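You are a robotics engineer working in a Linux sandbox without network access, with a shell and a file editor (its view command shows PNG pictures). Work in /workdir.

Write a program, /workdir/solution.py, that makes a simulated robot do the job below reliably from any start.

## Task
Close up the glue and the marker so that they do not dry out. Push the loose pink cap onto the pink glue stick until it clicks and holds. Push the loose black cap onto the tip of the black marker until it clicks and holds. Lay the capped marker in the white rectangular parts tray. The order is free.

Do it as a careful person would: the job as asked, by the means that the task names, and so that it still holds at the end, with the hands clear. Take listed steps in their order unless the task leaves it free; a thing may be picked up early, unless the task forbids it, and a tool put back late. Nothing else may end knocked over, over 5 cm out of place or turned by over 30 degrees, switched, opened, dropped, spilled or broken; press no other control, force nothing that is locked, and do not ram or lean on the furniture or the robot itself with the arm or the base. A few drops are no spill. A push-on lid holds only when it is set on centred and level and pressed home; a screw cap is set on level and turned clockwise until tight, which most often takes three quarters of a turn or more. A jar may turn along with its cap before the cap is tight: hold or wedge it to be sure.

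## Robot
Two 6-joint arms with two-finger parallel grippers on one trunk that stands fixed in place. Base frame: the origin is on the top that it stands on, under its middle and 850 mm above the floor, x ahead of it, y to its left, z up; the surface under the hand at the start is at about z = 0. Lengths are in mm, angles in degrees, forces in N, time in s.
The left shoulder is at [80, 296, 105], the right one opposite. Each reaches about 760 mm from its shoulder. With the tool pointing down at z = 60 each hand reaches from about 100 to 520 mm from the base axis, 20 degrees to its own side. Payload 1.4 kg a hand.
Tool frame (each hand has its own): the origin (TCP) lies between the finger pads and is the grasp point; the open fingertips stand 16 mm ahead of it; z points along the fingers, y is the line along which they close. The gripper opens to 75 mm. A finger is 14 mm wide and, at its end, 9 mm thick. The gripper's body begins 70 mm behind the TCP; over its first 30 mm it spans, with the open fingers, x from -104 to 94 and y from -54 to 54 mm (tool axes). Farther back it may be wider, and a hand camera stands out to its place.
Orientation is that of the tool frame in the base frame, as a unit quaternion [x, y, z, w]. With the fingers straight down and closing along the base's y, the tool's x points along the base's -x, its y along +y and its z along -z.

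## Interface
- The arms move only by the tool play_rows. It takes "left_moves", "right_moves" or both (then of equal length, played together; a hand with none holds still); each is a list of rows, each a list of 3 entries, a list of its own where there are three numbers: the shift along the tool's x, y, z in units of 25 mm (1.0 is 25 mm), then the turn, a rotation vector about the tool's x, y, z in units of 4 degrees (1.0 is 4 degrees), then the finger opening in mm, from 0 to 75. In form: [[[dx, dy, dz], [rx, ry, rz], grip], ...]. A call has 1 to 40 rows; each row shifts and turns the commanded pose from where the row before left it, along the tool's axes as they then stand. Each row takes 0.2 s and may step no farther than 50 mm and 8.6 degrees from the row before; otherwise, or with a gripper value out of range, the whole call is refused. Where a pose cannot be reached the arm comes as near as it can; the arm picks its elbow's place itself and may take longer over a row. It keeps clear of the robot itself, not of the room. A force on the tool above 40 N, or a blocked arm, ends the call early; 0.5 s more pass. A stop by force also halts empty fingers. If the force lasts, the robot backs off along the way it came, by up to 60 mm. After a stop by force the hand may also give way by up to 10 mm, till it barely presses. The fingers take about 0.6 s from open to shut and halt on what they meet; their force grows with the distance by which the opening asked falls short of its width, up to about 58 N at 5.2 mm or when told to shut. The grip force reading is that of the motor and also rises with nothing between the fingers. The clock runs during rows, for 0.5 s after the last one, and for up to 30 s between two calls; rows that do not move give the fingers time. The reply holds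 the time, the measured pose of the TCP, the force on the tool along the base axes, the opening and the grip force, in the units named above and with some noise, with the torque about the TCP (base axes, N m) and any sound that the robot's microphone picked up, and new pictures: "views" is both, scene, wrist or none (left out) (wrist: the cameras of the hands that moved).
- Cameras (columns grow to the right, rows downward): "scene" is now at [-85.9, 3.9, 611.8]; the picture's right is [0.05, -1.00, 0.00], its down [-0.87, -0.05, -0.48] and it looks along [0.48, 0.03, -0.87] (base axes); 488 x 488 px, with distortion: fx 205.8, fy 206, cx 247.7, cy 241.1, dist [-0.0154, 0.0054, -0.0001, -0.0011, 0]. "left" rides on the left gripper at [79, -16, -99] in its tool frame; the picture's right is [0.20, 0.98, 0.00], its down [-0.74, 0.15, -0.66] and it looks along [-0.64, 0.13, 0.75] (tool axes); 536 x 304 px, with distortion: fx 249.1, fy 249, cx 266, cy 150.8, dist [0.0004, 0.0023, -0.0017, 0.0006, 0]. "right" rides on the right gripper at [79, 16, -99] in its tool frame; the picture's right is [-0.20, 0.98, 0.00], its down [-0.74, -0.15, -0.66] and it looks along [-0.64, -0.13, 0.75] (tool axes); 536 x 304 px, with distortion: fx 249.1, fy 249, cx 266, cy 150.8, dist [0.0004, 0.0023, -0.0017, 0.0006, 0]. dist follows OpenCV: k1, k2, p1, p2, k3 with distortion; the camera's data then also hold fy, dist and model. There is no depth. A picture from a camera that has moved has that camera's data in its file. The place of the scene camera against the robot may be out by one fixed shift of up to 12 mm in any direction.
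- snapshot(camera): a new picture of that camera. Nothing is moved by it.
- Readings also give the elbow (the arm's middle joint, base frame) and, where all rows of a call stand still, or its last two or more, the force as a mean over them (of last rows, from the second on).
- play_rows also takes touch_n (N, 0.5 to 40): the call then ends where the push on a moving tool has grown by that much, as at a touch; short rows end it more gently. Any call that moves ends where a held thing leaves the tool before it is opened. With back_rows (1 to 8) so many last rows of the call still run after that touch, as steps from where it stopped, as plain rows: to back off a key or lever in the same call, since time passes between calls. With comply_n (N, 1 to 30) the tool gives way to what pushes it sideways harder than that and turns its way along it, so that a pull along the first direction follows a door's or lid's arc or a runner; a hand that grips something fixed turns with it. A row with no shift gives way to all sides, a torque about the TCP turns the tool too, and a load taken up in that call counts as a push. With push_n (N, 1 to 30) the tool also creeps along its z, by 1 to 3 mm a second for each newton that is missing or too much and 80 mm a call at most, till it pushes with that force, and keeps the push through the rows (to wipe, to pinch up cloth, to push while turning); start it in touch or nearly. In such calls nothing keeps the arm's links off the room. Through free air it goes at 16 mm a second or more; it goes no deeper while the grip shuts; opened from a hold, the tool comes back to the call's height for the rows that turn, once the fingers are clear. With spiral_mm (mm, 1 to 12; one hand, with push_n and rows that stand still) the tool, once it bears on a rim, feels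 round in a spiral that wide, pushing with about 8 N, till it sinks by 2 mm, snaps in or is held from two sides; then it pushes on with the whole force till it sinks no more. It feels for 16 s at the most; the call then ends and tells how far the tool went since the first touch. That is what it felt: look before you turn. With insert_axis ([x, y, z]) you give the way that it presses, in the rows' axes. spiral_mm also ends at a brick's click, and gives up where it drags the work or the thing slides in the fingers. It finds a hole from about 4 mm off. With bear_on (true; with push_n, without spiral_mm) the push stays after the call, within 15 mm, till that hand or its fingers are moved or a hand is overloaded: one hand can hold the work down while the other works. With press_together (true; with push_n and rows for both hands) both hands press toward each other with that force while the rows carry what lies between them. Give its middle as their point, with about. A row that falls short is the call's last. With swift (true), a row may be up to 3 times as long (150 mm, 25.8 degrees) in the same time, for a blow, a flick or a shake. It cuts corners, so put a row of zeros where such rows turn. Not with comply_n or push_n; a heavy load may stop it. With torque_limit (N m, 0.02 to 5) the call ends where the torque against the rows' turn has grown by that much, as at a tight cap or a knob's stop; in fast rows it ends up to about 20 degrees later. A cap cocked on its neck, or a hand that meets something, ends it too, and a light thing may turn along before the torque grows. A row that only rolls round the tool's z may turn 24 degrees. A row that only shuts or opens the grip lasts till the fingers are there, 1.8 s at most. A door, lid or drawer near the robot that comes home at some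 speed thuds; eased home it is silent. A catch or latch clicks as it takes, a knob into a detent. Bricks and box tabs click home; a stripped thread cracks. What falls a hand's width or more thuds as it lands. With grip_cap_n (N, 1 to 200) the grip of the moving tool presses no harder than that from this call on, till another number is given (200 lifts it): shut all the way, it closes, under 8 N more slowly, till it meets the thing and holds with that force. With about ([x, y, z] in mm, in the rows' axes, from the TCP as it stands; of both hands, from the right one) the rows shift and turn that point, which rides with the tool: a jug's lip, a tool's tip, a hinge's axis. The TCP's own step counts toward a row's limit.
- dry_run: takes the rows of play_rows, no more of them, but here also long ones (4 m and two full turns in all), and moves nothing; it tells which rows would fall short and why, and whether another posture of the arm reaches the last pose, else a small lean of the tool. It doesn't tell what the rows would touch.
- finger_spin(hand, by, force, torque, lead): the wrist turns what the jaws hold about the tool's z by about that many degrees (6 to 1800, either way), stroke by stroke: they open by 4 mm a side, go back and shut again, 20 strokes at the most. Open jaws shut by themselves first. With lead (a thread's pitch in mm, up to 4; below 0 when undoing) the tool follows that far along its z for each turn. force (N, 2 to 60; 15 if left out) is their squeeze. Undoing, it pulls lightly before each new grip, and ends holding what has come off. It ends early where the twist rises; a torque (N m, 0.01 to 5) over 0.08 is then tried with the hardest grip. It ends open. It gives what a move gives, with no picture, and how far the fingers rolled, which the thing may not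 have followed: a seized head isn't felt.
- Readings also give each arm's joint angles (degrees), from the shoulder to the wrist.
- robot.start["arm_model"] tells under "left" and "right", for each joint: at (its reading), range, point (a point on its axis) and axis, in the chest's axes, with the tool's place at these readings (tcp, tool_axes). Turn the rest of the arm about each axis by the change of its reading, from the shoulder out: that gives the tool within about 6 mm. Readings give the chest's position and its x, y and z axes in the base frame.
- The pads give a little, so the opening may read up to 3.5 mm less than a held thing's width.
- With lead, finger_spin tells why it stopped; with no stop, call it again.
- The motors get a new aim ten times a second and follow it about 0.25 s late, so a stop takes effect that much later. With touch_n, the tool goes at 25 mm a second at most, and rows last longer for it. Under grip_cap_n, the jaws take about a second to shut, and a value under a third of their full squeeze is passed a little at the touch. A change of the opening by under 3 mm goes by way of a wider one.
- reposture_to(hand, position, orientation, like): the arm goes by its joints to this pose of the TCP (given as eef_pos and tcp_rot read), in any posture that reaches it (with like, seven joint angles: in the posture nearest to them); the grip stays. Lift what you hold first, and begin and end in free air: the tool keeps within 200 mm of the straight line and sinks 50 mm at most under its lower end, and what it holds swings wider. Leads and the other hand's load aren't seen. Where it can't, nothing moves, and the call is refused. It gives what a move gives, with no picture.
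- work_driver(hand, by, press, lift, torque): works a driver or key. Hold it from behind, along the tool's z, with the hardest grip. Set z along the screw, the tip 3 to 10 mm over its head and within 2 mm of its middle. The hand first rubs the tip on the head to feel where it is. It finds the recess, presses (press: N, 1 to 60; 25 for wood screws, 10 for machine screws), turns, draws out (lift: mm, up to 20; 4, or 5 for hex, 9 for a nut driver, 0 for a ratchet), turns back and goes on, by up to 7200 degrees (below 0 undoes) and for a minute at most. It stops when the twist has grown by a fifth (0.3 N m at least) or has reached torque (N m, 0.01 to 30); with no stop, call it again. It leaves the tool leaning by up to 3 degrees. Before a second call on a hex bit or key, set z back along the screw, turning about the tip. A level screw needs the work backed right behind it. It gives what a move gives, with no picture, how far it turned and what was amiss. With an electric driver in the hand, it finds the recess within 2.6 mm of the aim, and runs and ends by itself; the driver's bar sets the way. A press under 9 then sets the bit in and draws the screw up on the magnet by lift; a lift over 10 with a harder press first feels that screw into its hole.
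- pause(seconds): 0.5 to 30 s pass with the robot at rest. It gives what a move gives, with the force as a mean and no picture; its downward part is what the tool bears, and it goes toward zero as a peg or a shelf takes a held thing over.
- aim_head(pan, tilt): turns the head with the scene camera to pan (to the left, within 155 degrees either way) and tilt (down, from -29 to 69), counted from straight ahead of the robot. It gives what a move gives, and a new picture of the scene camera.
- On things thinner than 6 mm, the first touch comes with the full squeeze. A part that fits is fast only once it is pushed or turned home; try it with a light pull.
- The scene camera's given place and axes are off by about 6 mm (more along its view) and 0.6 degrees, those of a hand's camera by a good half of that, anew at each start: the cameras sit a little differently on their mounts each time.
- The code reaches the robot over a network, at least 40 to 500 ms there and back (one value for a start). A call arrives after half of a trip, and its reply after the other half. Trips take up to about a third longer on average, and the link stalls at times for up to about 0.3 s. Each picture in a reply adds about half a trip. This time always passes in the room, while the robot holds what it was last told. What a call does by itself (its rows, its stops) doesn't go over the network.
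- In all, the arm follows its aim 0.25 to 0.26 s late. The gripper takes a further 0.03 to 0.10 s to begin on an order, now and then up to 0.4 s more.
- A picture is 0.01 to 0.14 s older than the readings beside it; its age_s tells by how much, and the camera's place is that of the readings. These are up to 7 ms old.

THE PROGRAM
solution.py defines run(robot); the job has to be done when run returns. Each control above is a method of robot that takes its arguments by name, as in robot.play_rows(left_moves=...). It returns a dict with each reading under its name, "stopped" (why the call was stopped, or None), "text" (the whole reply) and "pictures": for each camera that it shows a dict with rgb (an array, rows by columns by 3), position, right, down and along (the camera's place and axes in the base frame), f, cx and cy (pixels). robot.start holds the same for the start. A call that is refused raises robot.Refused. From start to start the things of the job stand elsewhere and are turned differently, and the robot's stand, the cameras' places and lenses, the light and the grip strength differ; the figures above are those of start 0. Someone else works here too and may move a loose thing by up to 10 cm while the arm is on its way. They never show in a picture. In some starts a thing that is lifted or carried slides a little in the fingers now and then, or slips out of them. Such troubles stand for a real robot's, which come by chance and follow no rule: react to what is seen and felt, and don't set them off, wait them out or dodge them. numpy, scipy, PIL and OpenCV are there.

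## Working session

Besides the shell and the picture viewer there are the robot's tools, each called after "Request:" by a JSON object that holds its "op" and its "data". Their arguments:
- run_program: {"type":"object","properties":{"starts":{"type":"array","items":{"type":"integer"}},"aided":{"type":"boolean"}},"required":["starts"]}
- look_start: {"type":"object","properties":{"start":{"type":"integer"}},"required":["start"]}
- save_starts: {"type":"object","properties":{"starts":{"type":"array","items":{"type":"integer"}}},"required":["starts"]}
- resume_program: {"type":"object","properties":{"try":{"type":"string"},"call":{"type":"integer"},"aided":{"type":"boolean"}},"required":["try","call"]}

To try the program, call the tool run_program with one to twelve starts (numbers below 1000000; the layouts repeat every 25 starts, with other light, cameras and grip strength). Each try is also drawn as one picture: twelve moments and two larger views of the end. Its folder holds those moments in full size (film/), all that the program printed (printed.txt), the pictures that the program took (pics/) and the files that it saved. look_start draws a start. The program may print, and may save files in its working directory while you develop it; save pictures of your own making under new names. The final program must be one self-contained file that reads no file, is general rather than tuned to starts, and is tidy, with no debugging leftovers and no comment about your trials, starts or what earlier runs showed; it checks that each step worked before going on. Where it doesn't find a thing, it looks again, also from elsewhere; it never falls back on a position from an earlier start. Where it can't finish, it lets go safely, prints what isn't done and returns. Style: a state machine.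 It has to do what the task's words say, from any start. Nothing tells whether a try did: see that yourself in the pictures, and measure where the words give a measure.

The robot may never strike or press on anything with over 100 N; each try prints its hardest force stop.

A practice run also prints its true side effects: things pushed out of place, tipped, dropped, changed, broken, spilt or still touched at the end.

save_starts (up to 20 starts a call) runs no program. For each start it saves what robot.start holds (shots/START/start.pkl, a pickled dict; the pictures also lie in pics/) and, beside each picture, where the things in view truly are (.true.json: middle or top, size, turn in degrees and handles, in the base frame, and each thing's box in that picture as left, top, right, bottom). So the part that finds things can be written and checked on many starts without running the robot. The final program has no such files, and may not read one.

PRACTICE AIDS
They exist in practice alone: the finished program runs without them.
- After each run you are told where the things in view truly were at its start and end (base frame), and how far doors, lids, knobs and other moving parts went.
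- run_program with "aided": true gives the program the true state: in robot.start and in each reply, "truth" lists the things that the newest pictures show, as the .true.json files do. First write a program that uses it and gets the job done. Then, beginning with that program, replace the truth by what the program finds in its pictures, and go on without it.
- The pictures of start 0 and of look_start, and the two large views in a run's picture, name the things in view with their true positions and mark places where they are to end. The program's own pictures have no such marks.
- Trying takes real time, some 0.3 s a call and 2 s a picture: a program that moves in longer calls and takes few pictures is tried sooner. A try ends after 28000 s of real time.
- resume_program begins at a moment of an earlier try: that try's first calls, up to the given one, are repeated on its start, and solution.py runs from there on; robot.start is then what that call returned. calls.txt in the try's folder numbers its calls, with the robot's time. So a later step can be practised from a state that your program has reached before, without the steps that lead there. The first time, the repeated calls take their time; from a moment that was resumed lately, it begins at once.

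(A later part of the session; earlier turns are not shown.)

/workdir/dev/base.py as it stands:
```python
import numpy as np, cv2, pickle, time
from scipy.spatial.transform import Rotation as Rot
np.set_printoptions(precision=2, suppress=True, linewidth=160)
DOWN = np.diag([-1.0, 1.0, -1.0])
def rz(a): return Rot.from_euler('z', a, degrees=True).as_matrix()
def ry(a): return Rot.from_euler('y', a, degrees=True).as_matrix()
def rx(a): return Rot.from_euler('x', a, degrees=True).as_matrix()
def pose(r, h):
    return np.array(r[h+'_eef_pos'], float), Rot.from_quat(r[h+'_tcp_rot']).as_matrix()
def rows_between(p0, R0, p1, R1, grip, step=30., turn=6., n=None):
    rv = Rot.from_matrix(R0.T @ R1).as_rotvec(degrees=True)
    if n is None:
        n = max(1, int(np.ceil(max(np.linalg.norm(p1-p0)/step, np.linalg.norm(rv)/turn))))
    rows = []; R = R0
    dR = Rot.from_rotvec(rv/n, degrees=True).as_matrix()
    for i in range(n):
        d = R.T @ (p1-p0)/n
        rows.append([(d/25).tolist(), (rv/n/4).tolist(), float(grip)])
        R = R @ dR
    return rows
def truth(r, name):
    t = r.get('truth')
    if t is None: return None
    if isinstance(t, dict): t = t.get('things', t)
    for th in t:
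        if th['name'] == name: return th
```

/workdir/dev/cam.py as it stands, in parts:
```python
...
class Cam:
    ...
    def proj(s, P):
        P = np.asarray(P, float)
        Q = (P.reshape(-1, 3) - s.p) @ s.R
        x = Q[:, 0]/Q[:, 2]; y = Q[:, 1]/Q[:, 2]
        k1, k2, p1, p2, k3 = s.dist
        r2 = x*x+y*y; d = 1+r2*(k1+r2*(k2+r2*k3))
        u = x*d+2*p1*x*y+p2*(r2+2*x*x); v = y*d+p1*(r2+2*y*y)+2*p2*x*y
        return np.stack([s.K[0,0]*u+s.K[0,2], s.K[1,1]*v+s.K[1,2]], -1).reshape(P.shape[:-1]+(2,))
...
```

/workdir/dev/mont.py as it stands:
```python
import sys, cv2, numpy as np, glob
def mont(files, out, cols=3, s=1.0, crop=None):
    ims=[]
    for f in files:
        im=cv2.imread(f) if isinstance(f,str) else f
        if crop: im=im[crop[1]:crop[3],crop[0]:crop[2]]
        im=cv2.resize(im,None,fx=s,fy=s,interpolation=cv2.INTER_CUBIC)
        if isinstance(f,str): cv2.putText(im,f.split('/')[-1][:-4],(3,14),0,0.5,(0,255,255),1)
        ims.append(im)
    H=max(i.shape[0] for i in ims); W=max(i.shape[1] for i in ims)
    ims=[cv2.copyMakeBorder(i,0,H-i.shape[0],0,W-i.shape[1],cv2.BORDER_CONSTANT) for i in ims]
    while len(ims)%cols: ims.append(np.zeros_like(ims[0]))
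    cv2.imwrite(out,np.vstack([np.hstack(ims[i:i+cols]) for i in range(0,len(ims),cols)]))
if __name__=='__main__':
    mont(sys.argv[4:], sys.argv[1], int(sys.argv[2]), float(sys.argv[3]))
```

View /tmp/m.png

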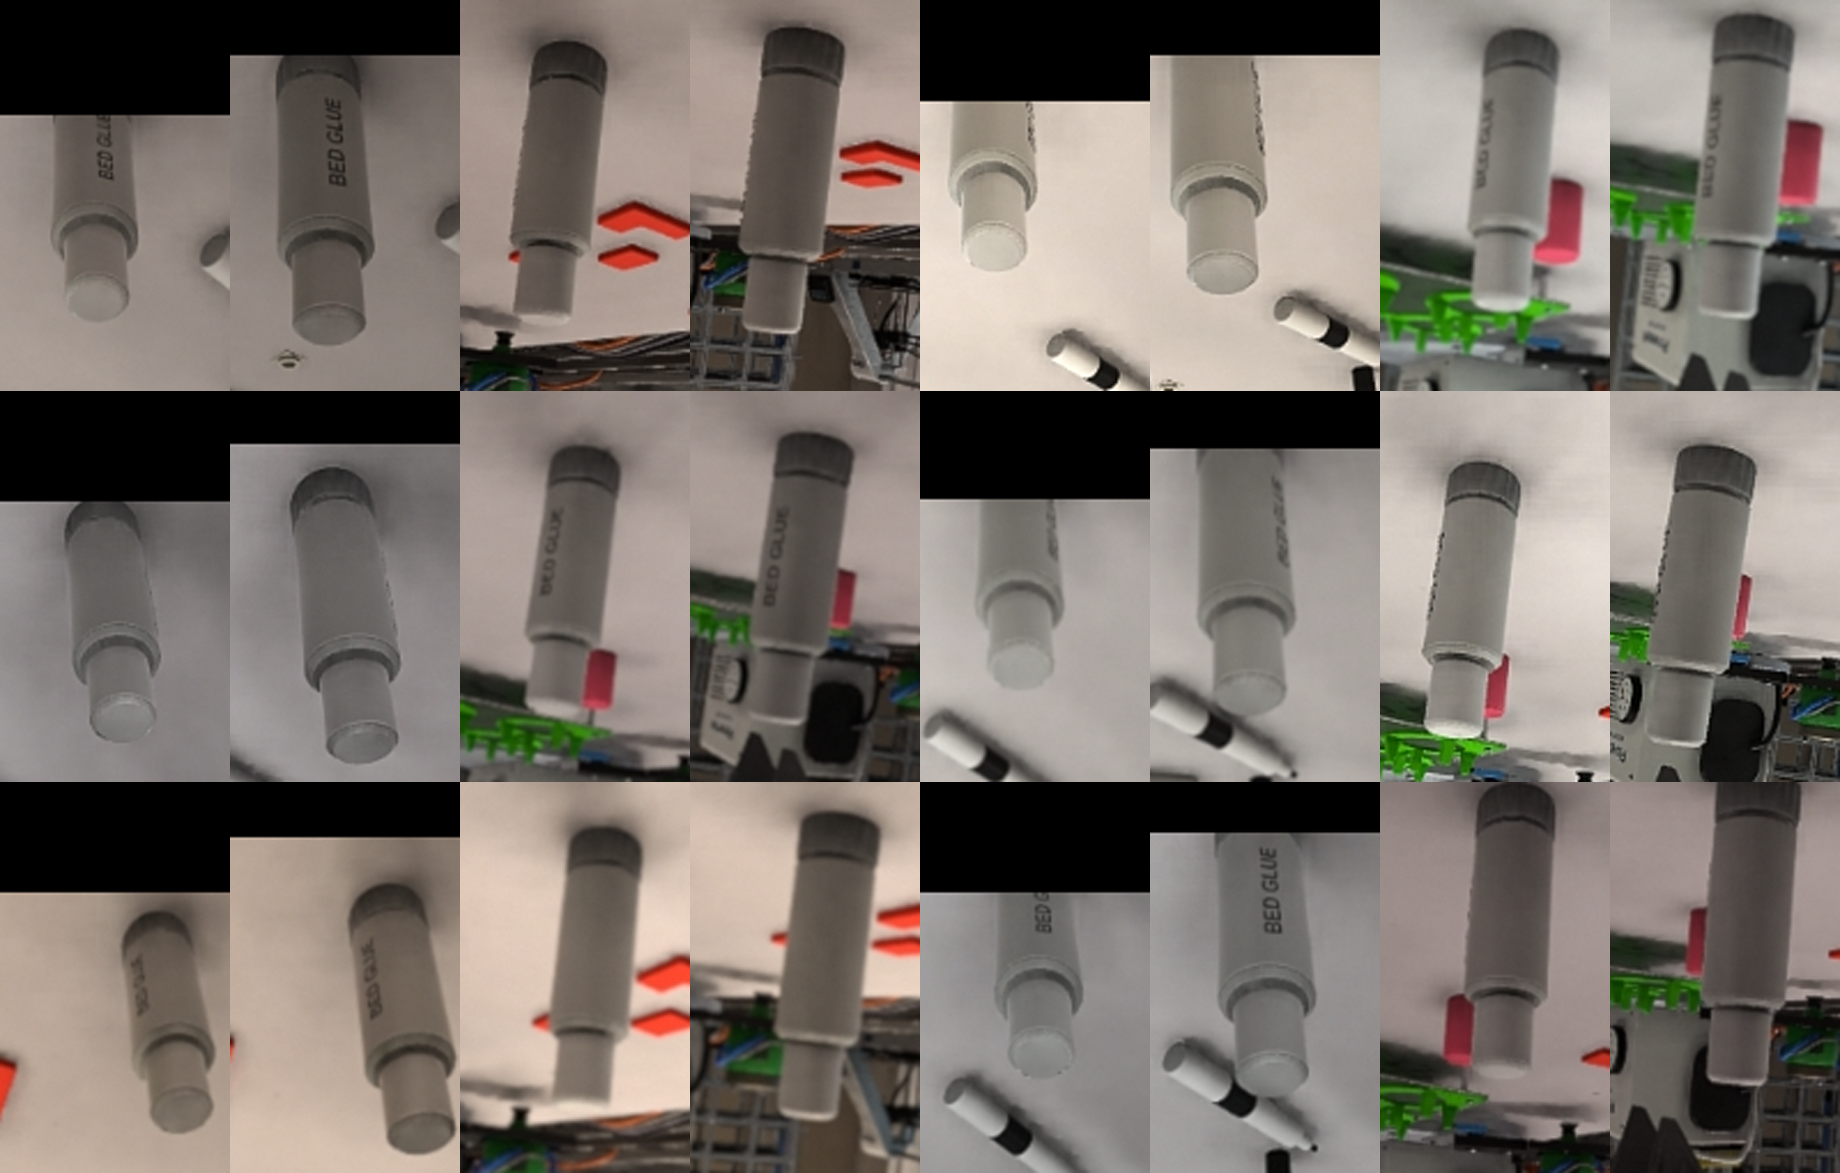

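```bash
cd /workdir; python3 -c "
import sys,glob,json; sys.path.insert(0,'dev')
from base import *; from cam import *
from mont import mont
ims=[]
for i in (0,2,3,5,6,9,12,19,22,23):
    s=pickle.load(open(f'shots/{i}/start.pkl','rb')); T={t['name']:t for t in json.load(open(f'shots/{i}/pics/000_scene.true.json'))['things']}
    c=Cam(s['pictures']['scene'])
    y,x=np.mgrid[:0+1,:1]
    X,Y=np.meshgrid(np.arange(660,80,-2.),np.arange(380,-340,-2.),indexing='ij')
    uv=c.proj(np.stack([X,Y,X*0+8],-1)).astype(np.float32)
    im=cv2.remap(c.rgb[...,::-1],uv[...,0],uv[...,1],cv2.INTER_CUBIC)
    med=np.median(im[150:260,100:260].reshape(-1,3),0)
    im=np.clip(im/med*170,0,255).astype(np.uint8)
    for n in ('marker','marker cap','puzzle tray','glue cap','glue stick'):
        if n in T: cv2.circle(im,(int((380-T[n]['centre'][1])/2),int((660-T[n]['centre'][0])/2)),1,(0,255,0),-1)
    ims.append(im)
mont(ims[:9],'/tmp/m.png',3,1.6)
"
```

```text
(no output)
```

View /tmp/m.png

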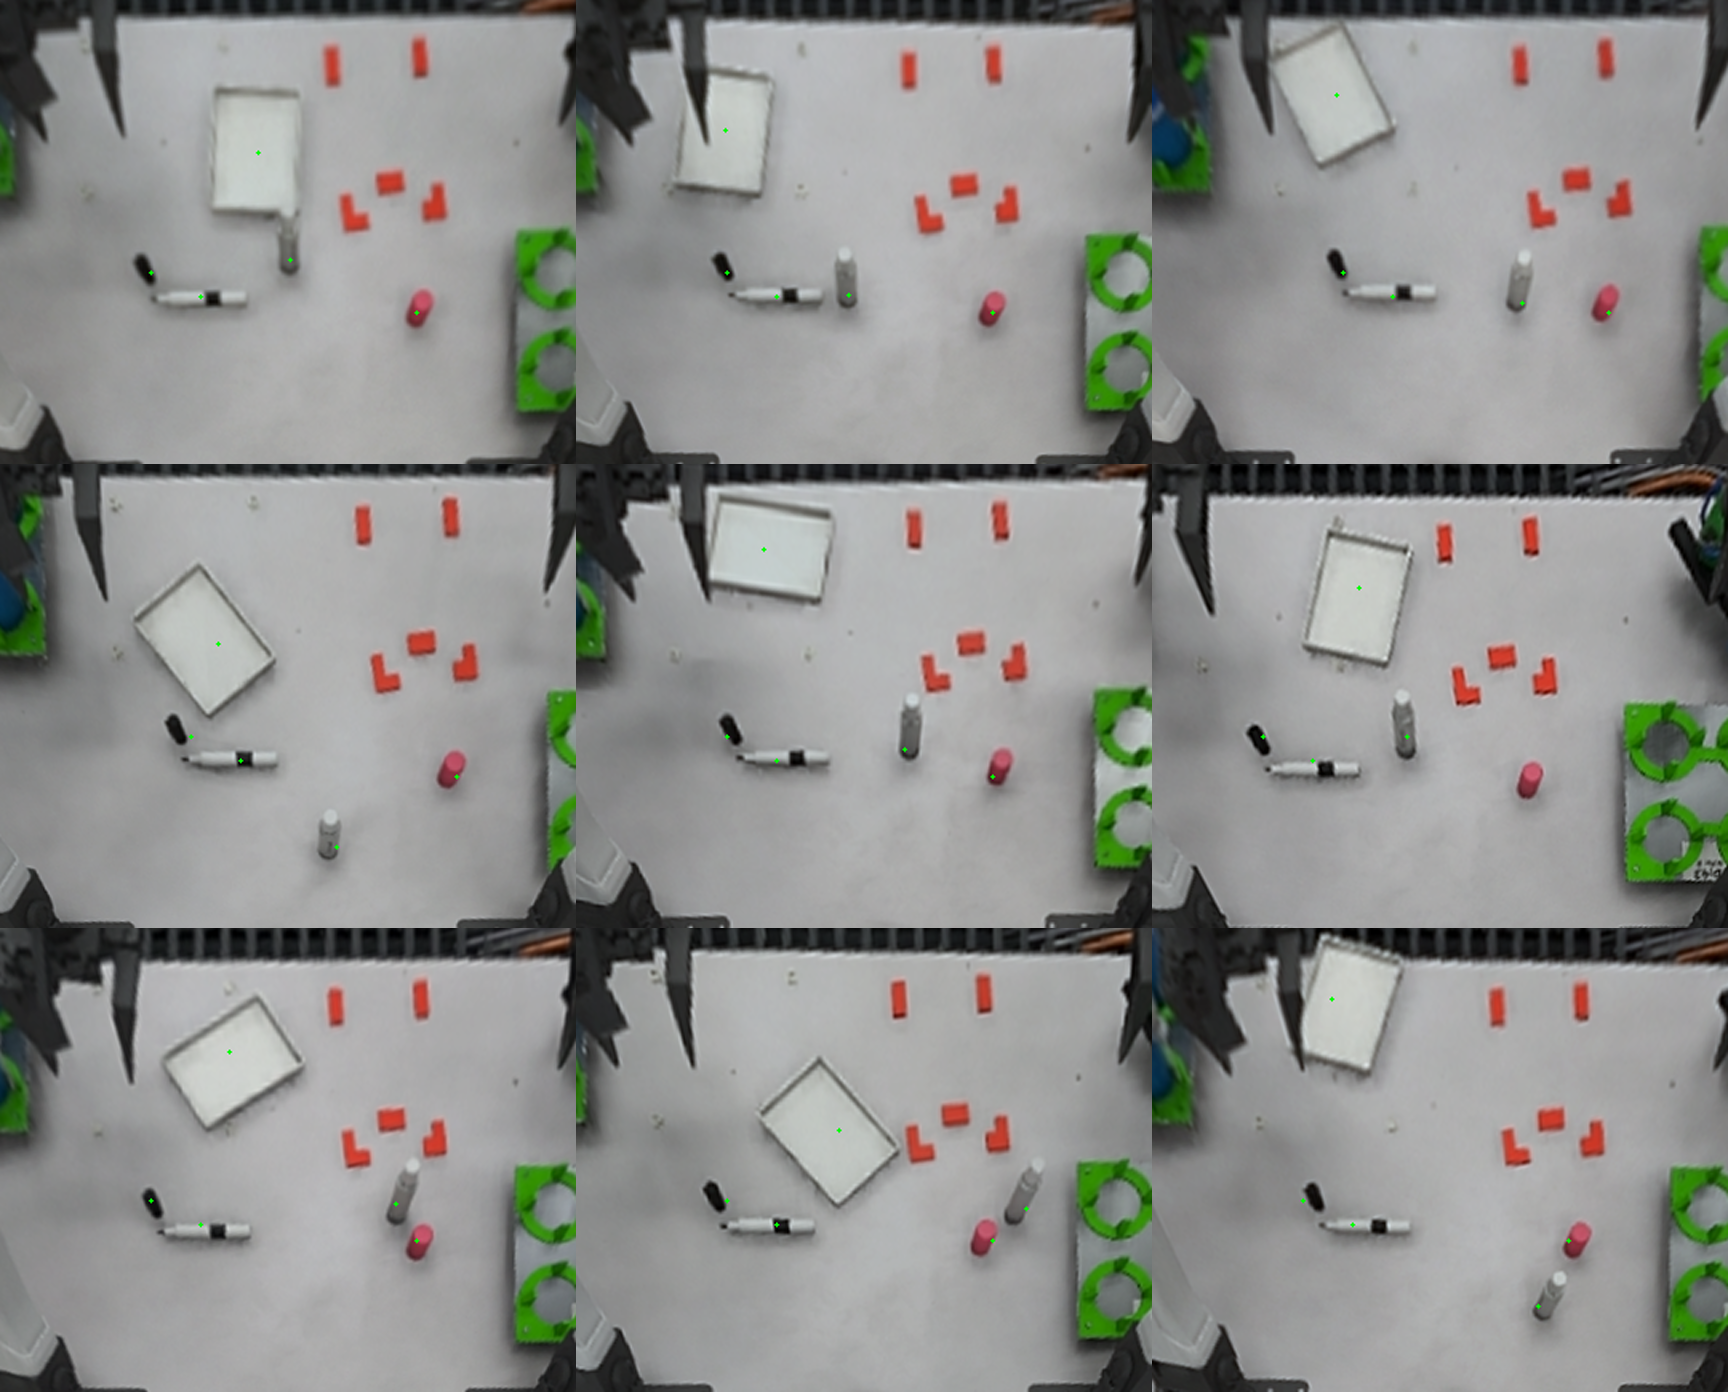

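```bash
mkdir -p /workdir/src; cd /workdir; cat > src/10_geometry.py <<'EOF'
# ---------------------------------------------------------------- geometry

X, Y, Z = np.eye(3)
HANDS = ("left", "right")
OTHER = {"left": "right", "right": "left"}
SIDE = {"left": 1.0, "right": -1.0}


def unit(v):
    return v / (np.linalg.norm(v, axis=-1, keepdims=True) + 1e-12)


def turn(rotvec):
    """Rotation matrix of a rotation vector in degrees."""
    return cv2.Rodrigues(np.radians(np.asarray(rotvec, float)))[0]


def turn_vector(rot):
    return Rotation.from_matrix(rot).as_rotvec(degrees=True)


def turn_between(a, b):
    """The shortest rotation that takes direction a to direction b."""
    return turn(unit(np.cross(a, b)) * angle_between(a, b))


def angle_between(a, b):
    return np.degrees(np.arctan2(np.linalg.norm(np.cross(a, b)), np.dot(a, b)))


def heading(degrees):
    return np.array([np.cos(np.radians(degrees)), np.sin(np.radians(degrees)), 0.0])


def bearing(v):
    return np.degrees(np.arctan2(v[1], v[0]))


def frame(rot, pos):
    pose = np.eye(4)
    pose[:3, :3], pose[:3, 3] = rot, pos
    return pose


def axis_frame(axis, pos):
    """A pose whose z is the given axis."""
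    z = unit(np.asarray(axis, float))
    x = unit(np.cross(Y if abs(z[2]) > 0.9 else Z, z))
    return frame(np.column_stack([x, np.cross(z, x), z]), pos)


def inverse(pose):
    return frame(pose[:3, :3].T, -pose[:3, :3].T @ pose[:3, 3])


def carry(pose, points):
    return np.asarray(points, float) @ pose[:3, :3].T + pose[:3, 3]


def shifted(pose, shift):
    return frame(pose[:3, :3], pose[:3, 3] + shift)


def swung(pose, rot, pivot):
    """The pose turned by rot about a point."""
    return frame(rot @ pose[:3, :3], pivot + rot @ (pose[:3, 3] - pivot))


def between(a, b, share):
    rot = turn(share * turn_vector(b[:3, :3] @ a[:3, :3].T))
    return frame(rot @ a[:3, :3], a[:3, 3] + share * (b[:3, 3] - a[:3, 3]))


EOF
cat > src/00_head.py <<'EOF'
"""Cap the glue stick and the marker, and lay the capped marker in the tray."""

import itertools

import cv2
import numpy as np
from scipy.spatial.transform import Rotation

EOF
cat > src/20_shapes.py <<'EOF'
# ---------------------------------------------------------------- the things


class Shape:
    """A round solid: a stack of (start, end, radius, look) along its own z.

    A cap's z runs from its mouth to its closed end, a body's from its foot to its tip.
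    """

    def __init__(self, name, *sections):
        self.name = name
        self.sections = sections
        self.length = max(s[1] for s in sections)
        self.radius = max(s[2] for s in sections)

    def outline(self, eye, spacing=2.0):
        """Points, tangents, outward directions and looks of the edges seen from eye."""
        reach, facing = np.hypot(*eye[:2]), np.arctan2(eye[1], eye[0])
        parts = []

        def add(angle, radius, height, out, look):
            angle, height = np.broadcast_arrays(angle, height)
            radial = np.column_stack([np.cos(angle), np.sin(angle), 0 * angle])
            points = radial * radius + np.outer(height, Z)
            if out == 0:
                tangent, outward = np.tile(Z, (len(angle), 1)), radial
            else:
                tangent, outward = np.cross(Z, radial), np.tile(Z * out, (len(angle), 1))
            parts.append((points, tangent, outward, np.full(len(angle), look)))

        for i, (start, end, radius, look) in enumerate(self.sections):
            half = np.arccos(min(radius / reach, 1.0))
            if end - start > 2.5:
                heights = np.linspace(start + 1, end - 1, max(2, int((end - start) / spacing)))
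                for sign in (1, -1):
                    add(facing + sign * half, radius, heights, 0, look)
            for height, out in ((start, -1), (end, 1)):
                beside = self.sections[i + out] if 0 <= i + out < len(self.sections) else None
                arc = np.linspace(-0.85, 0.85, max(3, int(2.6 * radius / spacing)))
                if beside is None or beside[2] < radius - 0.6:
                    if (eye[2] - height) * out > 0:
                        add(facing + np.pi + arc * (np.pi - half), radius, height, out, look)
                    else:
                        add(facing + arc * half, radius, height, out, look)
                elif look == DARK and beside[3] != DARK:
                    add(facing + arc * half, radius, height, out, look)
        return [np.concatenate(column) for column in zip(*parts)]

    def hides(self, eye, points, grow=0.0):
        """Which of the points the solid hides from eye."""
        ray = eye - points
        a = (ray[:, :2] ** 2).sum(1) + 1e-9
        b = (ray[:, :2] * points[:, :2]).sum(1)
        rise = np.where(np.abs(ray[:, 2]) < 1e-6, 1e-6, ray[:, 2])
        hidden = np.zeros(len(points), bool)
        for start, end, radius, _ in self.sections:
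            gap = b * b - a * ((points[:, :2] ** 2).sum(1) - (radius + grow) ** 2)
            root = np.sqrt(np.maximum(gap, 0))
            low, high = np.sort([(start - grow - points[:, 2]) / rise,
                                 (end + grow - points[:, 2]) / rise], axis=0)
            enter = np.maximum(np.maximum((-b - root) / a, low), 0)
            hidden |= (gap > 0) & (enter < np.minimum((-b + root) / a, high))
        return hidden


PLAIN, DARK, PINK = range(3)
GLUE = Shape("glue stick", (0, 10, 12.5, DARK), (10, 68, 12.5, PLAIN), (68, 87.5, 9.0, PLAIN))
GLUE_CAP = Shape("pink cap", (0, 37, 12.5, PINK))
MARKER = Shape("marker", (0, 30, 8, PLAIN), (30, 50, 8, DARK), (50, 95, 8, PLAIN),
               (95, 109, 5, PLAIN), (109, 117, 2, DARK))
MARKER_CAP = Shape("black cap", (0, 35, 8, DARK))


EOF
cat > src/30_vision.py <<'EOF'
# ---------------------------------------------------------------- cameras

# Edges of a finger as (x, distance out from its pad, z) in the tool frame.
FINGER = np.array([[5.42, 0.56, 16.85], [5.42, 2.96, 16.85], [5.97, 7.57, -11.17],
                   [6.66, 22.0, -47.2], [-7.66, 0.56, 18.46], [-59.2, 0.56, -55.0],
                   [7.0, 0.56, -65.0], [7.0, 25.0, -65.0], [-59.2, 12.0, -65.0],
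                   [-7.66, 2.96, 18.46]])
FINGER_EDGES = ((0, 1, 0.5, 0.5, 1), (1, 2, 0.15, 0.9, 10), (2, 3, 0.08, 0.85, 14),
                (4, 0, 0.3, 0.7, 2), (5, 4, 0.45, 0.93, 14))


def finger_corners(opening, side):
    corners = FINGER.copy()
    corners[:, 1] = side * (opening / 2 + corners[:, 1])
    return corners


class View:
    """A picture with its lens. A hand's camera stands at tool @ mount."""

    def __init__(self, picture, hand=None, tool=None, mount=None, opening=None):
        self.rgb = np.asarray(picture["rgb"], np.float32)
        self.size = np.array(self.rgb.shape[1::-1])
        self.focus = np.array([picture["f"], picture.get("fy", picture["f"])], float)
        self.centre = np.array([picture["cx"], picture["cy"]], float)
        self.dist = np.array(picture.get("dist", np.zeros(5)), float)
        u, _, vt = np.linalg.svd(np.column_stack([picture[k] for k in ("right", "down", "along")]))
        self.pose = frame(u @ vt, picture["position"])
        self.hand, self.tool, self.opening = hand, tool, opening
        if hand:
            self.mount = inverse(tool) @ self.pose if mount is None else mount
            self.pose = tool @ self.mount
        self.table = self._table_colour()
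        even = self.rgb / self.table
        grey = even.mean(2)
        self.layers = {PLAIN: grey, DARK: grey, PINK: even[..., 1] - even[..., 0]}

    def _table_colour(self):
        """The commonest light, nearly grey colour."""
        pixels = self.rgb[::4, ::4].reshape(-1, 3)
        pixels = pixels[np.ptp(pixels, axis=1) < 0.3 * pixels.max(1)]
        level = pixels.mean(1)
        return np.median(pixels[level > 0.7 * np.percentile(level, 90)], axis=0) + 1.0

    def project(self, points, pose=None):
        pose = self.pose if pose is None else pose
        seen = (np.asarray(points, float) - pose[:3, 3]) @ pose[:3, :3]
        x, y = np.moveaxis(seen[..., :2] / np.maximum(seen[..., 2:], 5.0), -1, 0).clip(-3, 3)
        k1, k2, p1, p2, k3 = self.dist
        r2 = x * x + y * y
        swell = 1 + r2 * (k1 + r2 * (k2 + r2 * k3))
        bent = np.stack([x * swell + 2 * p1 * x * y + p2 * (r2 + 2 * x * x),
                         y * swell + p1 * (r2 + 2 * y * y) + 2 * p2 * x * y], -1)
        return bent * self.focus + self.centre

    def inside(self, pixels, margin=3):
        return ((pixels > margin) & (pixels < self.size - 1 - margin)).all(-1)

    def normals(self, points, tangents, outward, pose=None):
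        """Pixels of edge points, and the edge's outward normals in the picture."""
        pixels = self.project(points, pose)
        along = unit(self.project(points + 0.1 * tangents, pose) - pixels)
        normal = np.column_stack([along[:, 1], -along[:, 0]])
        out = self.project(points + 0.1 * outward, pose) - pixels
        return pixels, normal * np.where((normal * out).sum(1) < 0, -1, 1)[:, None]

    def cover(self, solids, grow, pose=None):
        """Mask of the pixels that the given convex solids cover."""
        mask = np.zeros(self.rgb.shape[:2], np.uint8)
        for corners in solids:
            hull = cv2.convexHull(np.round(self.project(corners, pose)).astype(np.int32))
            cv2.fillConvexPoly(mask, hull, 1)
        return cv2.dilate(mask, np.ones((2 * grow + 1,) * 2, np.uint8)) > 0


def sample(image, pixels):
    """Bilinear values of an image at an array of pixels."""
    flat = np.asarray(pixels, np.float32).reshape(-1, 2)
    padded = np.resize(flat, (len(flat) // 1024 + 1, 1024, 2))
    values = cv2.remap(image, padded, None, cv2.INTER_LINEAR, borderMode=cv2.BORDER_REPLICATE)
    return values.reshape((-1,) + image.shape[2:])[:len(flat)].reshape(
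        pixels.shape[:-1] + image.shape[2:])


def find_edges(view, pixels, normals, looks, reach):
    """Offsets along the normals to the best edge within reach, and its contrast."""
    steps = np.arange(-reach - 3, reach + 3.01, 0.25)
    sideways = np.column_stack([normals[:, 1], -normals[:, 0]])
    line = pixels[:, None] + normals[:, None] * steps[:, None]
    profile = np.zeros(line.shape[:2])
    for look in np.unique(looks):
        for slide in (-1.0, 0.0, 1.0):
            which = looks == look
            profile[which] += sample(view.layers[look],
                                     line[which] + slide * sideways[which, None]) / 3
    rise, steps = profile[:, 8:] - profile[:, :-8], steps[4:-4]
    strength = np.where((looks == PLAIN)[:, None], np.abs(rise), rise)
    peaks = np.zeros(strength.shape, bool)
    peaks[:, 1:-1] = (strength[:, 1:-1] >= strength[:, 2:]) & (strength[:, 1:-1] > strength[:, :-2])
    merit = np.sqrt(np.clip(strength, 0, 0.4)) * np.exp(-0.5 * (steps / reach) ** 2)
    best = np.argmax(merit * (peaks & (np.abs(steps) <= reach)), axis=1)
    rows = np.arange(len(best))
    contrast = strength[rows, best] * (best > 0)
    rise = rise * np.sign(rise[rows, best])[:, None]
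    weight = np.clip(rise - 0.7 * contrast[:, None], 0, None)
    weight *= np.abs(steps - steps[best][:, None]) <= 1.5
    return (weight * steps).sum(1) / (weight.sum(1) + 1e-9), contrast


def match_outline(view, pixels, normals, looks, reach, swing):
    """The outline shifted (px) and turned (degrees) to where the picture bears it out best."""
    pad = reach + 2
    slopes = {}
    for look in np.unique(looks):
        smooth = cv2.GaussianBlur(view.layers[look], (0, 0), 1.3)
        slopes[look] = [np.pad(cv2.Sobel(smooth, cv2.CV_32F, dx, 1 - dx) / 8, pad) for dx in (1, 0)]
    middle = pixels.mean(0)
    span = np.linalg.norm(pixels - middle, axis=1).max()
    shifts = np.arange(-reach, reach + 1)
    nearness = 1 - 0.1 * (shifts[:, None] ** 2 + shifts ** 2) / reach ** 2
    best = (-1.0, pixels)
    for angle in np.linspace(-swing, swing, 2 * int(np.radians(swing) * span / 2.5 + 0.5) + 1):
        angle = angle if np.radians(swing) * span >= 1.25 else 0.0
        rot = turn(Z * angle)[:2, :2]
        moved = (pixels - middle) @ rot.T + middle
        score = np.zeros((len(shifts),) * 2, np.float32)
        for (u, v), (nx, ny), look in zip(np.round(moved).astype(int), normals @ rot.T, looks):
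            if 0 <= u < view.size[0] and 0 <= v < view.size[1]:
                gx, gy = (s[v + 2:v + 2 * pad - 1, u + 2:u + 2 * pad - 1] for s in slopes[look])
                across = gx * nx + gy * ny
                across = np.abs(across) if look == PLAIN else across
                clean = np.maximum(across - np.abs(gx * ny - gy * nx), 0)
                score += clean / (clean + (0.015 if look == PLAIN else 0.03))
        score *= nearness
        row, column = np.unravel_index(score.argmax(), score.shape)
        if score.max() > best[0]:
            best = (score.max(), moved + [shifts[column], shifts[row]])
    return best[1]


def refine(misfit, x, sigma, weights, tolerance):
    """Robust Gauss-Newton steps on misfit(x), with x drawn toward zero by its sigma."""
    for _ in range(3):
        residual = misfit(x)
        slope = np.array([misfit(x + 1e-3 * e) - residual for e in np.eye(len(x))]).T / 1e-3
        w = weights / (1 + (residual / tolerance) ** 2)
        x = x - np.linalg.solve(slope.T @ (slope * w[:, None]) + np.diag(sigma ** -2.0),
                                slope.T @ (w * residual) + x / sigma ** 2)
    return x


def calibrate_mount(views):
    """Where a hand's camera sits on its tool, from the outline of its own fingers.

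    Returns the mount and the share of the outline that was found.
    """
    outlines = []
    for view in views:
        parts = []
        for side in (1, -1):
            corners = finger_corners(view.opening, side)
            for a, b, first, last, count in FINGER_EDGES:
                if a >= 4 and side * view.mount[1, 3] > 0 and view.opening < 45:
                    continue
                edge = corners[b] - corners[a]
                out = Z if a == 0 else side * Y * (1 if a < 4 else -1)
                parts.append((corners[a] + np.linspace(first, last, count)[:, None] * edge,
                              np.tile(unit(edge), (count, 1)), np.tile(out, (count, 1))))
        outlines.append([np.concatenate(column) for column in zip(*parts)])

    def mount(x):
        return frame(turn(x[3:]) @ views[0].mount[:3, :3], views[0].mount[:3, 3] + x[:3])

    x, sigma = np.zeros(6), np.array([3.0, 3.0, 3.0, 0.3, 0.3, 0.3])
    for reach in (None, 6, 3, 2, 2):
        found = []
        for view, (points, tangents, outward) in zip(views, outlines):
            pixels, normals = view.normals(points, tangents, outward, mount(x))
            looks = np.full(len(points), DARK)
            if reach is None:
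                edges, good = match_outline(view, pixels, normals, looks, 22, 0), looks > 0
            else:
                offset, contrast = find_edges(view, pixels, normals, looks, reach)
                edges, good = pixels + normals * offset[:, None], contrast > 0.12
            found.append((view, points, edges, normals, good))

        def misfit(x):
            return np.concatenate([((view.project(points, mount(x)) - edges) * normals).sum(1)
                                   for view, points, edges, normals, _ in found])

        good = np.concatenate([f[4] for f in found])
        x = refine(misfit, x, sigma, good * (0.2 if reach is None else 10.0), (reach or 20) / 4)
    return mount(x), np.mean(good & (np.abs(misfit(x)) < 0.7))


EOF
cat > src/35_fit.py <<'EOF'
# ---------------------------------------------------------------- fitting things to pictures

ARM_DOUBT = np.array([4.0, 4.0, 4.0, 2.5, 2.5, 2.5])
ON_TABLE = np.array([15.0, 15.0, 0.3, 0.3, 0.3, 10.0])
IN_HAND = np.array([3.0, 0.4, 3.0, 1.0, 6.0, 1.0])


class Thing:
    """A shape with its pose: in the tool frame of the hand that holds it, or in the base frame."""

    def __init__(self, shape, pose, hand=None):
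        self.shape, self.pose, self.hand = shape, pose, hand

    @property
    def axis(self):
        return self.pose[:3, 2]

    @property
    def upright(self):
        return abs(self.axis[2]) > 0.7

    def point(self, height):
        return self.pose[:3, 3] + height * self.axis

    @property
    def middle(self):
        return self.point(self.shape.length / 2)

    def corrected(self, x):
        pivot = np.zeros(3) if self.hand else self.middle
        return Thing(self.shape, shifted(swung(self.pose, turn(x[3:]), pivot), x[:3]), self.hand)


class Fit:
    """Poses of things and of the hands that see them, fitted together to the edges in the views.

    tools are the true tool poses, things the corrected things, placed the same in the base
    frame, and support[hand, i] the share of thing i's visible outline that the view bears out.
    """

    def __init__(self, views, things, reach, swing=4, errors=None, others=()):
        self.views, self.given, self.others = views, things, others
        self.errors = errors or {}
        self.sigma = np.concatenate([ARM_DOUBT] * len(views)
                                    + [IN_HAND if t.hand else ON_TABLE for t in things])
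        x = np.zeros(len(self.sigma))
        pairs = list(itertools.product(range(len(views)), range(len(things))))
        pairs.sort(key=lambda pair: things[pair[1]].hand != views[pair[0]].hand)
        self.found = {}
        for v, t in pairs:
            self._gather(x, v, t, reach[v][t], swing)
            x = refine(self._misfit, x, self.sigma, 0.1 * self._weights(), 3.0)
        for near in (4, 2.5, 1.5, 1.5):
            for v, t in pairs:
                self._gather(x, v, t, near)
            x = refine(self._misfit, x, self.sigma, 3.0 * self._weights(), near / 3)
        self.x = x
        self.tools, self.things, self.placed = self._unpack(x)
        self.support, self.count = {}, {}
        for (v, t), (points, edges, normals, weights) in self.found.items():
            pixels = views[v].project(carry(self.placed[t].pose, points), self._eye(self.tools, v))
            good = (np.abs(((pixels - edges) * normals).sum(1)) < 0.8) & (weights > 0.2)
            self.support[views[v].hand, t] = good.sum() / max(len(good), 1)
            self.count[views[v].hand, t] = int(good.sum())

    def _unpack(self, x):
        blocks, tools = x.reshape(-1, 6), {}
        for view, block in zip(self.views, blocks):
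            error = block + self.errors.get(view.hand, 0.0)
            tools[view.hand] = frame(turn(error[3:]) @ view.tool[:3, :3],
                                     view.tool[:3, 3] + error[:3])
        things = [t.corrected(b) for t, b in zip(self.given, blocks[len(self.views):])]
        placed = [Thing(t.shape, tools[t.hand] @ t.pose) if t.hand else t for t in things]
        return tools, things, placed

    def _eye(self, tools, v):
        return tools[self.views[v].hand] @ self.views[v].mount

    def _gather(self, x, v, t, reach, swing=None):
        """Pair the visible outline of thing t with places in view v."""
        tools, _, placed = self._unpack(x)
        view, eye, pose = self.views[v], self._eye(tools, v), placed[t].pose
        local_eye = carry(inverse(pose), eye[:3, 3])
        points, tangents, outward, looks = placed[t].shape.outline(local_eye)
        world = carry(pose, points)
        pixels, normals = view.normals(world, tangents @ pose[:3, :3].T,
                                       outward @ pose[:3, :3].T, eye)
        hidden = placed[t].shape.hides(local_eye, points, -0.2)
        for other in placed[:t] + placed[t + 1:] + list(self.others):
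            back = inverse(other.pose)
            hidden |= other.shape.hides(carry(back, eye[:3, 3]), carry(back, world), 1.0)
        for holder in self.views:
            back = inverse(tools[holder.hand])
            hidden |= fingers_hide(holder.opening, carry(back, eye[:3, 3]), carry(back, world))
        keep = ~hidden & view.inside(pixels)
        points, pixels, normals, looks = points[keep], pixels[keep], normals[keep], looks[keep]
        if len(points) < 4:
            self.found[v, t] = (points, pixels, normals, np.zeros(len(points)))
        elif swing is not None:
            edges = match_outline(view, pixels, normals, looks, reach, swing)
            self.found[v, t] = (points, edges, normals, np.ones(len(points)))
        else:
            offset, contrast = find_edges(view, pixels, normals, looks, reach)
            floor = np.where(looks == PLAIN, 0.05, 0.12)
            self.found[v, t] = (points, pixels + normals * offset[:, None], normals,
                                np.clip(contrast, 0, None) ** 2 / (contrast ** 2 + floor ** 2))

    def _weights(self):
        return np.concatenate([found[3] for found in self.found.values()])

    def _misfit(self, x):
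        tools, _, placed = self._unpack(x)
        return np.concatenate([
            ((self.views[v].project(carry(placed[t].pose, points), self._eye(tools, v)) - edges)
             * normals).sum(1) for (v, t), (points, edges, normals, _) in self.found.items()])


def fingers_hide(opening, eye, points, grow=1.0):
    """Which of the points the fingers hide from eye; all in the tool frame."""
    share = np.linspace(0, 1, 60) ** 1.5
    x, y, z = np.moveaxis(points[:, None] + share[:, None] * (eye - points)[:, None], -1, 0)
    out = np.abs(y) - opening / 2
    finger = ((z < 18 + grow) & (z > -65) & (x < 7 + grow) & (x > -8 - grow + 0.7 * (z - 18))
              & (out > 0.5 - grow) & (out < np.interp(z, (-50, -11, 18), (25, 7.6, 3)) + grow))
    body = (z <= -58) & (z > -170) & (x < 10) & (x > -100) & (np.abs(y) < 56)
    return (finger | body).any(1)


EOF
cat > dev/tools.py <<'EOF'
import sys, glob, pickle, json, time
sys.path.insert(0, '/workdir/dev')
from mont import mont
src = ''.join(open(f).read() for f in sorted(glob.glob('/workdir/src/*.py')))
exec(compile(src, 'sol', 'exec'))
np.set_printoptions(precision=2, suppress=True, linewidth=170)
def tool_of(r, h): return frame(Rotation.from_quat(r[h+'_tcp_rot']).as_matrix(), r[h+'_eef_pos'])
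def mkview(r, h, mount=None): return View(r['pictures'][h], h, tool_of(r, h), mount, r[h+'_opening'])
def truth(r, name):
    for th in r.get('truth', []):
        if th['name'] == name: return th
def drawfit(F, v, s=3, size=None, gamma=0.8):
    view = F.views[v]; allp = []
    for (vv, t), (points, edges, normals, w) in F.found.items():
        if vv != v or not len(points): continue
        px = view.project(carry(F.placed[t].pose, points), F._eye(F.tools, v))
        good = (np.abs(((px-edges)*normals).sum(1)) < .8) & (w > .2)
        allp += list(zip(px, good))
    P = np.array([a[0] for a in allp]) if allp else np.array([[268, 152.]])
    c = (P.min(0)+P.max(0))/2
    wh = np.array(size if size else np.ptp(P, axis=0)+30).astype(int)
    o = np.round(c-wh/2).astype(int)
    im = cv2.copyMakeBorder((255*(view.rgb[..., ::-1]/255)**gamma).astype(np.uint8), 300, 300, 300, 300, 0)[o[1]+300:o[1]+300+wh[1], o[0]+300:o[0]+300+wh[0]]
    im = cv2.resize(im, None, fx=s, fy=s, interpolation=cv2.INTER_CUBIC)
    for p, g in allp:
        cv2.circle(im, tuple(int(round(a)) for a in (p-o+.5)*s-.5), 1, (0, 255, 0) if g else (255, 0, 0), -1)
    return im
EOF
cat > dev/t1.py <<'EOF'
from tools import *
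ims={}
fits=[]
for f in sorted(glob.glob('/workdir/runs/006_start*/log.pkl')):
    log=pickle.load(open(f,'rb')); M={}
    for h in HANDS:
        vs=[mkview(r,h) for hh,r,tag in log if hh==h and tag=='finger']
        M[h],sup=calibrate_mount(vs)
        m1,s1=calibrate_mount(vs[:1]); m2,s2=calibrate_mount([vs[0],vs[2]])
        e=lambda m:(carry(M[h],carry(inverse(m),np.zeros(3))))
        print(f[-16:-8],h,M[h][:3,3],round(sup,2),e(m1),round(s1,2),e(m2))
    for h,r,tag in log:
        if tag=='finger': continue
        v=mkview(r,h,M[h])
        if tag=='marker':
            t=truth(r,'marker'); c=np.array(t['centre'],float)
            if t['yaw']!=0: continue
            th=Thing(MARKER,axis_frame(Y,c-58.5*Y))
        else:
            n,sh={'pink':('glue cap',GLUE_CAP),'stick':('glue stick',GLUE),'black':('marker cap',MARKER_CAP)}[tag]
            c=np.array(truth(r,n)['centre'],float); c[2]=0
            th=Thing(sh,frame(np.eye(3),c))
        t0=time.time(); F=Fit([v],[th],[[25]]); 
        print('   ',h,tag,F.x[:6],F.x[6:9],F.support,F.count[h,0],round(time.time()-t0,2))
        ims.setdefault(tag,[]).append(drawfit(F,0,3,{'stick':(70,170),'marker':(200,150)}.get(tag,(70,70))))
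        fits.append((tag,F))
mont(ims['stick'][:8]+ims['pink']+ims['black'][:2],'/tmp/m.png',8)
mont(ims['marker'][:6],'/tmp/m2.png',3)
EOF
cd dev; python3 t1.py
```

```text
_start13 left [ 77.66 -11.67 -96.39] 0.94 [ 0.16  0.13 -0.21] 0.93 [ 0.04 -0.03 -0.05]
_start13 right [ 81.53  20.54 -98.1 ] 0.9 [ 0.2  -0.19 -0.14] 0.85 [-0.02  0.01 -0.03]
    right pink [-0.04  0.19  1.99 -0.58 -0.31  0.24] [ 0.56 -2.72 -0.01] {('right', 0): np.float64(1.0)} 46 0.11
    right stick [-0.3   0.02  3.37 -0.73 -1.01  0.17] [ 4.19 -0.23 -0.02] {('right', 0): np.float64(0.8333333333333334)} 75 0.14
    right stick [-0.38 -0.1   1.88  0.14 -2.12 -0.01] [ 5.35  1.36 -0.01] {('right', 0): np.float64(0.7967479674796748)} 98 0.18
    left stick [-0.44  0.59  2.79  0.34 -1.54 -0.19] [ 6.21 -8.32 -0.02] {('left', 0): np.float64(0.7445255474452555)} 102 0.19
    left stick [-0.05  0.16 -2.98  1.   -1.27  0.06] [ 0.67 -2.28  0.02] {('left', 0): np.float64(0.8759124087591241)} 120 0.19
    left black [-0.09  0.19  3.27  0.94  0.52 -0.33] [ 1.26 -2.71 -0.02] {('left', 0): np.float64(0.7222222222222222)} 39 0.1
    left marker [ 0.09  0.19  3.63  0.79  0.03 -0.05] [-1.29 -2.67 -0.02] {('left', 0): np.float64(0.808641975308642)} 131 0.21
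    left marker [-0.17  0.02  4.91  2.01  0.04 -0.05] [ 2.44 -0.23 -0.03] {('left', 0): np.float64(0.7950310559006211)} 128 0.15
_start18 left [  78.07  -14.63 -101.02] 0.9 [ 0.17  0.12 -0.26] 0.87 [ 0.04 -0.02 -0.02]
_start18 right [  80.94   17.59 -103.39] 0.89 [ 0.19 -0.12 -0.27] 0.84 [ 0.05  0.04 -0.09]
    right pink [ 0.45  0.74  1.76  0.23 -0.05 -0.38] [ -6.33 -10.37  -0.01] {('right', 0): np.float64(1.0)} 27 0.06
    right stick [-0.28  1.    3.89  0.27 -1.27 -0.54] [  3.9  -14.08  -0.02] {('right', 0): np.float64(0.8108108108108109)} 60 0.08
    right stick [-0.07  0.96  3.53  1.62  0.06  0.07] [  1.01 -13.44  -0.02] {('right', 0): np.float64(0.42857142857142855)} 36 0.11
    left stick [-0.27 -0.43  0.32  1.44 -1.63 -0.41] [ 3.73  6.1  -0.  ] {('left', 0): np.float64(0.8102189781021898)} 111 0.11
    left stick [-0.26 -0.23  0.73  1.43 -2.28 -0.15] [ 3.66  3.2  -0.  ] {('left', 0): np.float64(0.7299270072992701)} 100 0.12
    left black [ 0.24 -0.1   1.61  1.47  2.89  0.06] [-3.31  1.37 -0.01] {('left', 0): np.float64(0.6296296296296297)} 34 0.07
    left marker [ 0.29 -0.35  3.35  0.04 -0.02 -0.3 ] [-4.07  4.86 -0.02] {('left', 0): np.float64(0.9333333333333333)} 56 0.09
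    left marker [-0.02 -0.32  6.1   0.13 -0.35 -0.16] [ 0.35  4.51 -0.03] {('left', 0): np.float64(0.8553459119496856)} 136 0.13
6_start4 left [ 79.1  -16.16 -99.63] 0.9 [ 0.28  0.09 -0.49] 0.87 [ 0.13 -0.06 -0.17]
6_start4 right [ 76.53  17.64 -92.2 ] 0.9 [ 0.16 -0.11 -0.1 ] 0.87 [ 0.03  0.03 -0.08]
    right pink [-0.16 -0.23  1.45 -0.02  3.49 -0.  ] [ 2.31  3.28 -0.01] {('right', 0): np.float64(1.0)} 58 0.08
    right stick [-0.22 -0.84 -2.65  1.99  0.42 -0.28] [ 3.06 11.76  0.01] {('right', 0): np.float64(0.6915887850467289)} 74 0.08
    right stick [-0.18 -0.97 -2.6   2.61  0.19 -0.24] [ 2.48 13.6   0.01] {('right', 0): np.float64(0.5777777777777777)} 78 0.1
    left stick [ 0.    0.54 -2.21  0.89  0.06 -0.07] [-0.05 -7.6   0.01] {('left', 0): np.float64(0.7883211678832117)} 108 0.11
    left stick [ 0.13  0.33 -3.68  2.18  0.46  0.19] [-1.89 -4.63  0.02] {('left', 0): np.float64(0.7372262773722628)} 101 0.12
    left black [-0.18  0.26  5.82  0.52  2.25  0.08] [ 2.53 -3.61 -0.03] {('left', 0): np.float64(0.6481481481481481)} 35 0.06
    left marker [-0.06  0.4   5.64  0.71 -0.13  0.01] [ 0.81 -5.64 -0.03] {('left', 0): np.float64(0.7160493827160493)} 116 0.13
    left marker [-0.33  0.02  9.55  3.   -0.06  0.05] [ 4.7  -0.22 -0.05] {('left', 0): np.float64(0.6894409937888198)} 111 0.17
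6_start5 left [ 75.7  -20.04 -96.22] 0.9 [ 0.06  0.06 -0.07] 0.85 [-0.05 -0.01  0.04]
6_start5 right [ 77.93  20.49 -99.82] 0.87 [ 0.03 -0.04 -0.19] 0.83 [-0.04 -0.    0.09]
    right pink [ 0.16  0.09  1.71 -1.04 -0.37  0.44] [-2.22 -1.23 -0.01] {('right', 0): np.float64(1.0)} 37 0.1
    right stick [-0.03  0.26  4.32 -3.27  0.61  0.25] [ 0.48 -3.66 -0.02] {('right', 0): np.float64(0.8505747126436781)} 74 0.13
    right stick [-0.09  0.18  1.96 -1.6  -0.64 -0.42] [ 1.28 -2.49 -0.01] {('right', 0): np.float64(0.8)} 84 0.15
    left stick [ 0.36  0.96 -4.42  2.04 -0.4   0.19] [ -5.01 -13.45   0.02] {('left', 0): np.float64(0.7737226277372263)} 106 0.17
    left stick [  0.46   0.76 -10.46   2.53   0.3    0.26] [ -6.4  -10.64   0.06] {('left', 0): np.float64(0.8102189781021898)} 111 0.19
    left black [-0.15  0.53  4.03  2.28  1.3  -0.16] [ 2.13 -7.43 -0.02] {('left', 0): np.float64(0.7037037037037037)} 38 0.11
    left marker [0.04 0.73 3.48 1.57 0.13 0.03] [ -0.55 -10.25  -0.02] {('left', 0): np.float64(0.9375)} 60 0.12
    left marker [-0.28  0.51 10.79 -1.81 -0.1   0.02] [ 3.88 -7.17 -0.06] {('left', 0): np.float64(0.7169811320754716)} 114 0.2
6_start6 left [ 77.74 -17.28 -94.48] 0.87 [ 0.07  0.16 -0.14] 0.83 [-0.1   0.02  0.17]
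6_start6 right [  77.48   15.97 -103.33] 0.94 [ 0.1  -0.13 -0.18] 0.93 [-0.04  0.01  0.05]
    right pink [-0.12 -1.02 -1.8  -3.21  5.12 -0.24] [ 1.67 14.35  0.01] {('right', 0): np.float64(1.0)} 68 0.11
    right stick [-0.28 -1.76 -4.21  0.21  0.45  0.24] [ 4.   24.76  0.02] {('right', 0): np.float64(0.7076923076923077)} 92 0.14
    right stick [-0.13 -1.61  0.56 -0.68  1.59  0.  ] [ 1.88 22.63 -0.  ] {('right', 0): np.float64(0.5912408759124088)} 81 0.18
    left stick [-0.31  0.13  1.85 -0.03 -2.21  0.11] [ 4.31 -1.76 -0.01] {('left', 0): np.float64(0.7445255474452555)} 102 0.19
    left stick [-0.11  0.02 -0.7   1.54 -0.77  0.28] [ 1.55 -0.28  0.  ] {('left', 0): np.float64(0.7591240875912408)} 104 0.16
    left black [ 0.26 -0.03  1.16  2.23  4.14  0.02] [-3.62  0.39 -0.01] {('left', 0): np.float64(0.5925925925925926)} 32 0.09
    left marker [ 0.06  0.12  5.49  0.52  0.06 -0.02] [-0.8  -1.73 -0.03] {('left', 0): np.float64(0.7407407407407407)} 120 0.2
    left marker [-0.26 -0.17  7.91  2.99 -0.55  0.  ] [ 3.65  2.37 -0.04] {('left', 0): np.float64(0.7142857142857143)} 115 0.24
6_start7 left [ 76.01 -15.67 -98.16] 0.9 [ 0.22  0.09 -0.18] 0.87 [ 0.09 -0.05 -0.14]
6_start7 right [ 76.71  17.56 -99.34] 0.91 [ 0.14 -0.06 -0.28] 0.87 [ 0.03  0.03 -0.02]
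    right pink [ 0.12  0.04  1.59 -0.72 -0.23  0.31] [-1.66 -0.61 -0.01] {('right', 0): np.float64(1.0)} 39 0.1
    right stick [ 0.11  0.16  3.81 -4.95  1.58 -0.31] [-1.54 -2.28 -0.02] {('right', 0): np.float64(0.7954545454545454)} 70 0.13
    right stick [-0.04 -0.01  2.37 -1.54 -0.61 -0.42] [ 0.6   0.09 -0.01] {('right', 0): np.float64(0.7961165048543689)} 82 0.16
    left stick [-0.41 -0.1  10.    1.22 -3.1   0.52] [ 5.76  1.36 -0.06] {('left', 0): np.float64(0.10948905109489052)} 15 0.18
    left stick [-0.3  -0.32  5.47  1.37 -3.98  0.  ] [ 4.17  4.49 -0.03] {('left', 0): np.float64(0.7664233576642335)} 105 0.12
    left black [ 0.06 -0.09  5.35  1.17  0.34  0.05] [-0.9   1.25 -0.03] {('left', 0): np.float64(0.6851851851851852)} 37 0.09
    left marker [ 0.22 -0.29  8.05  0.19  0.12 -0.25] [-3.07  4.09 -0.05] {('left', 0): np.float64(0.7643312101910829)} 120 0.19
    left marker [-0.2  -0.31  6.66  1.98  0.19 -0.26] [ 2.8   4.34 -0.04] {('left', 0): np.float64(0.6956521739130435)} 112 0.14
```

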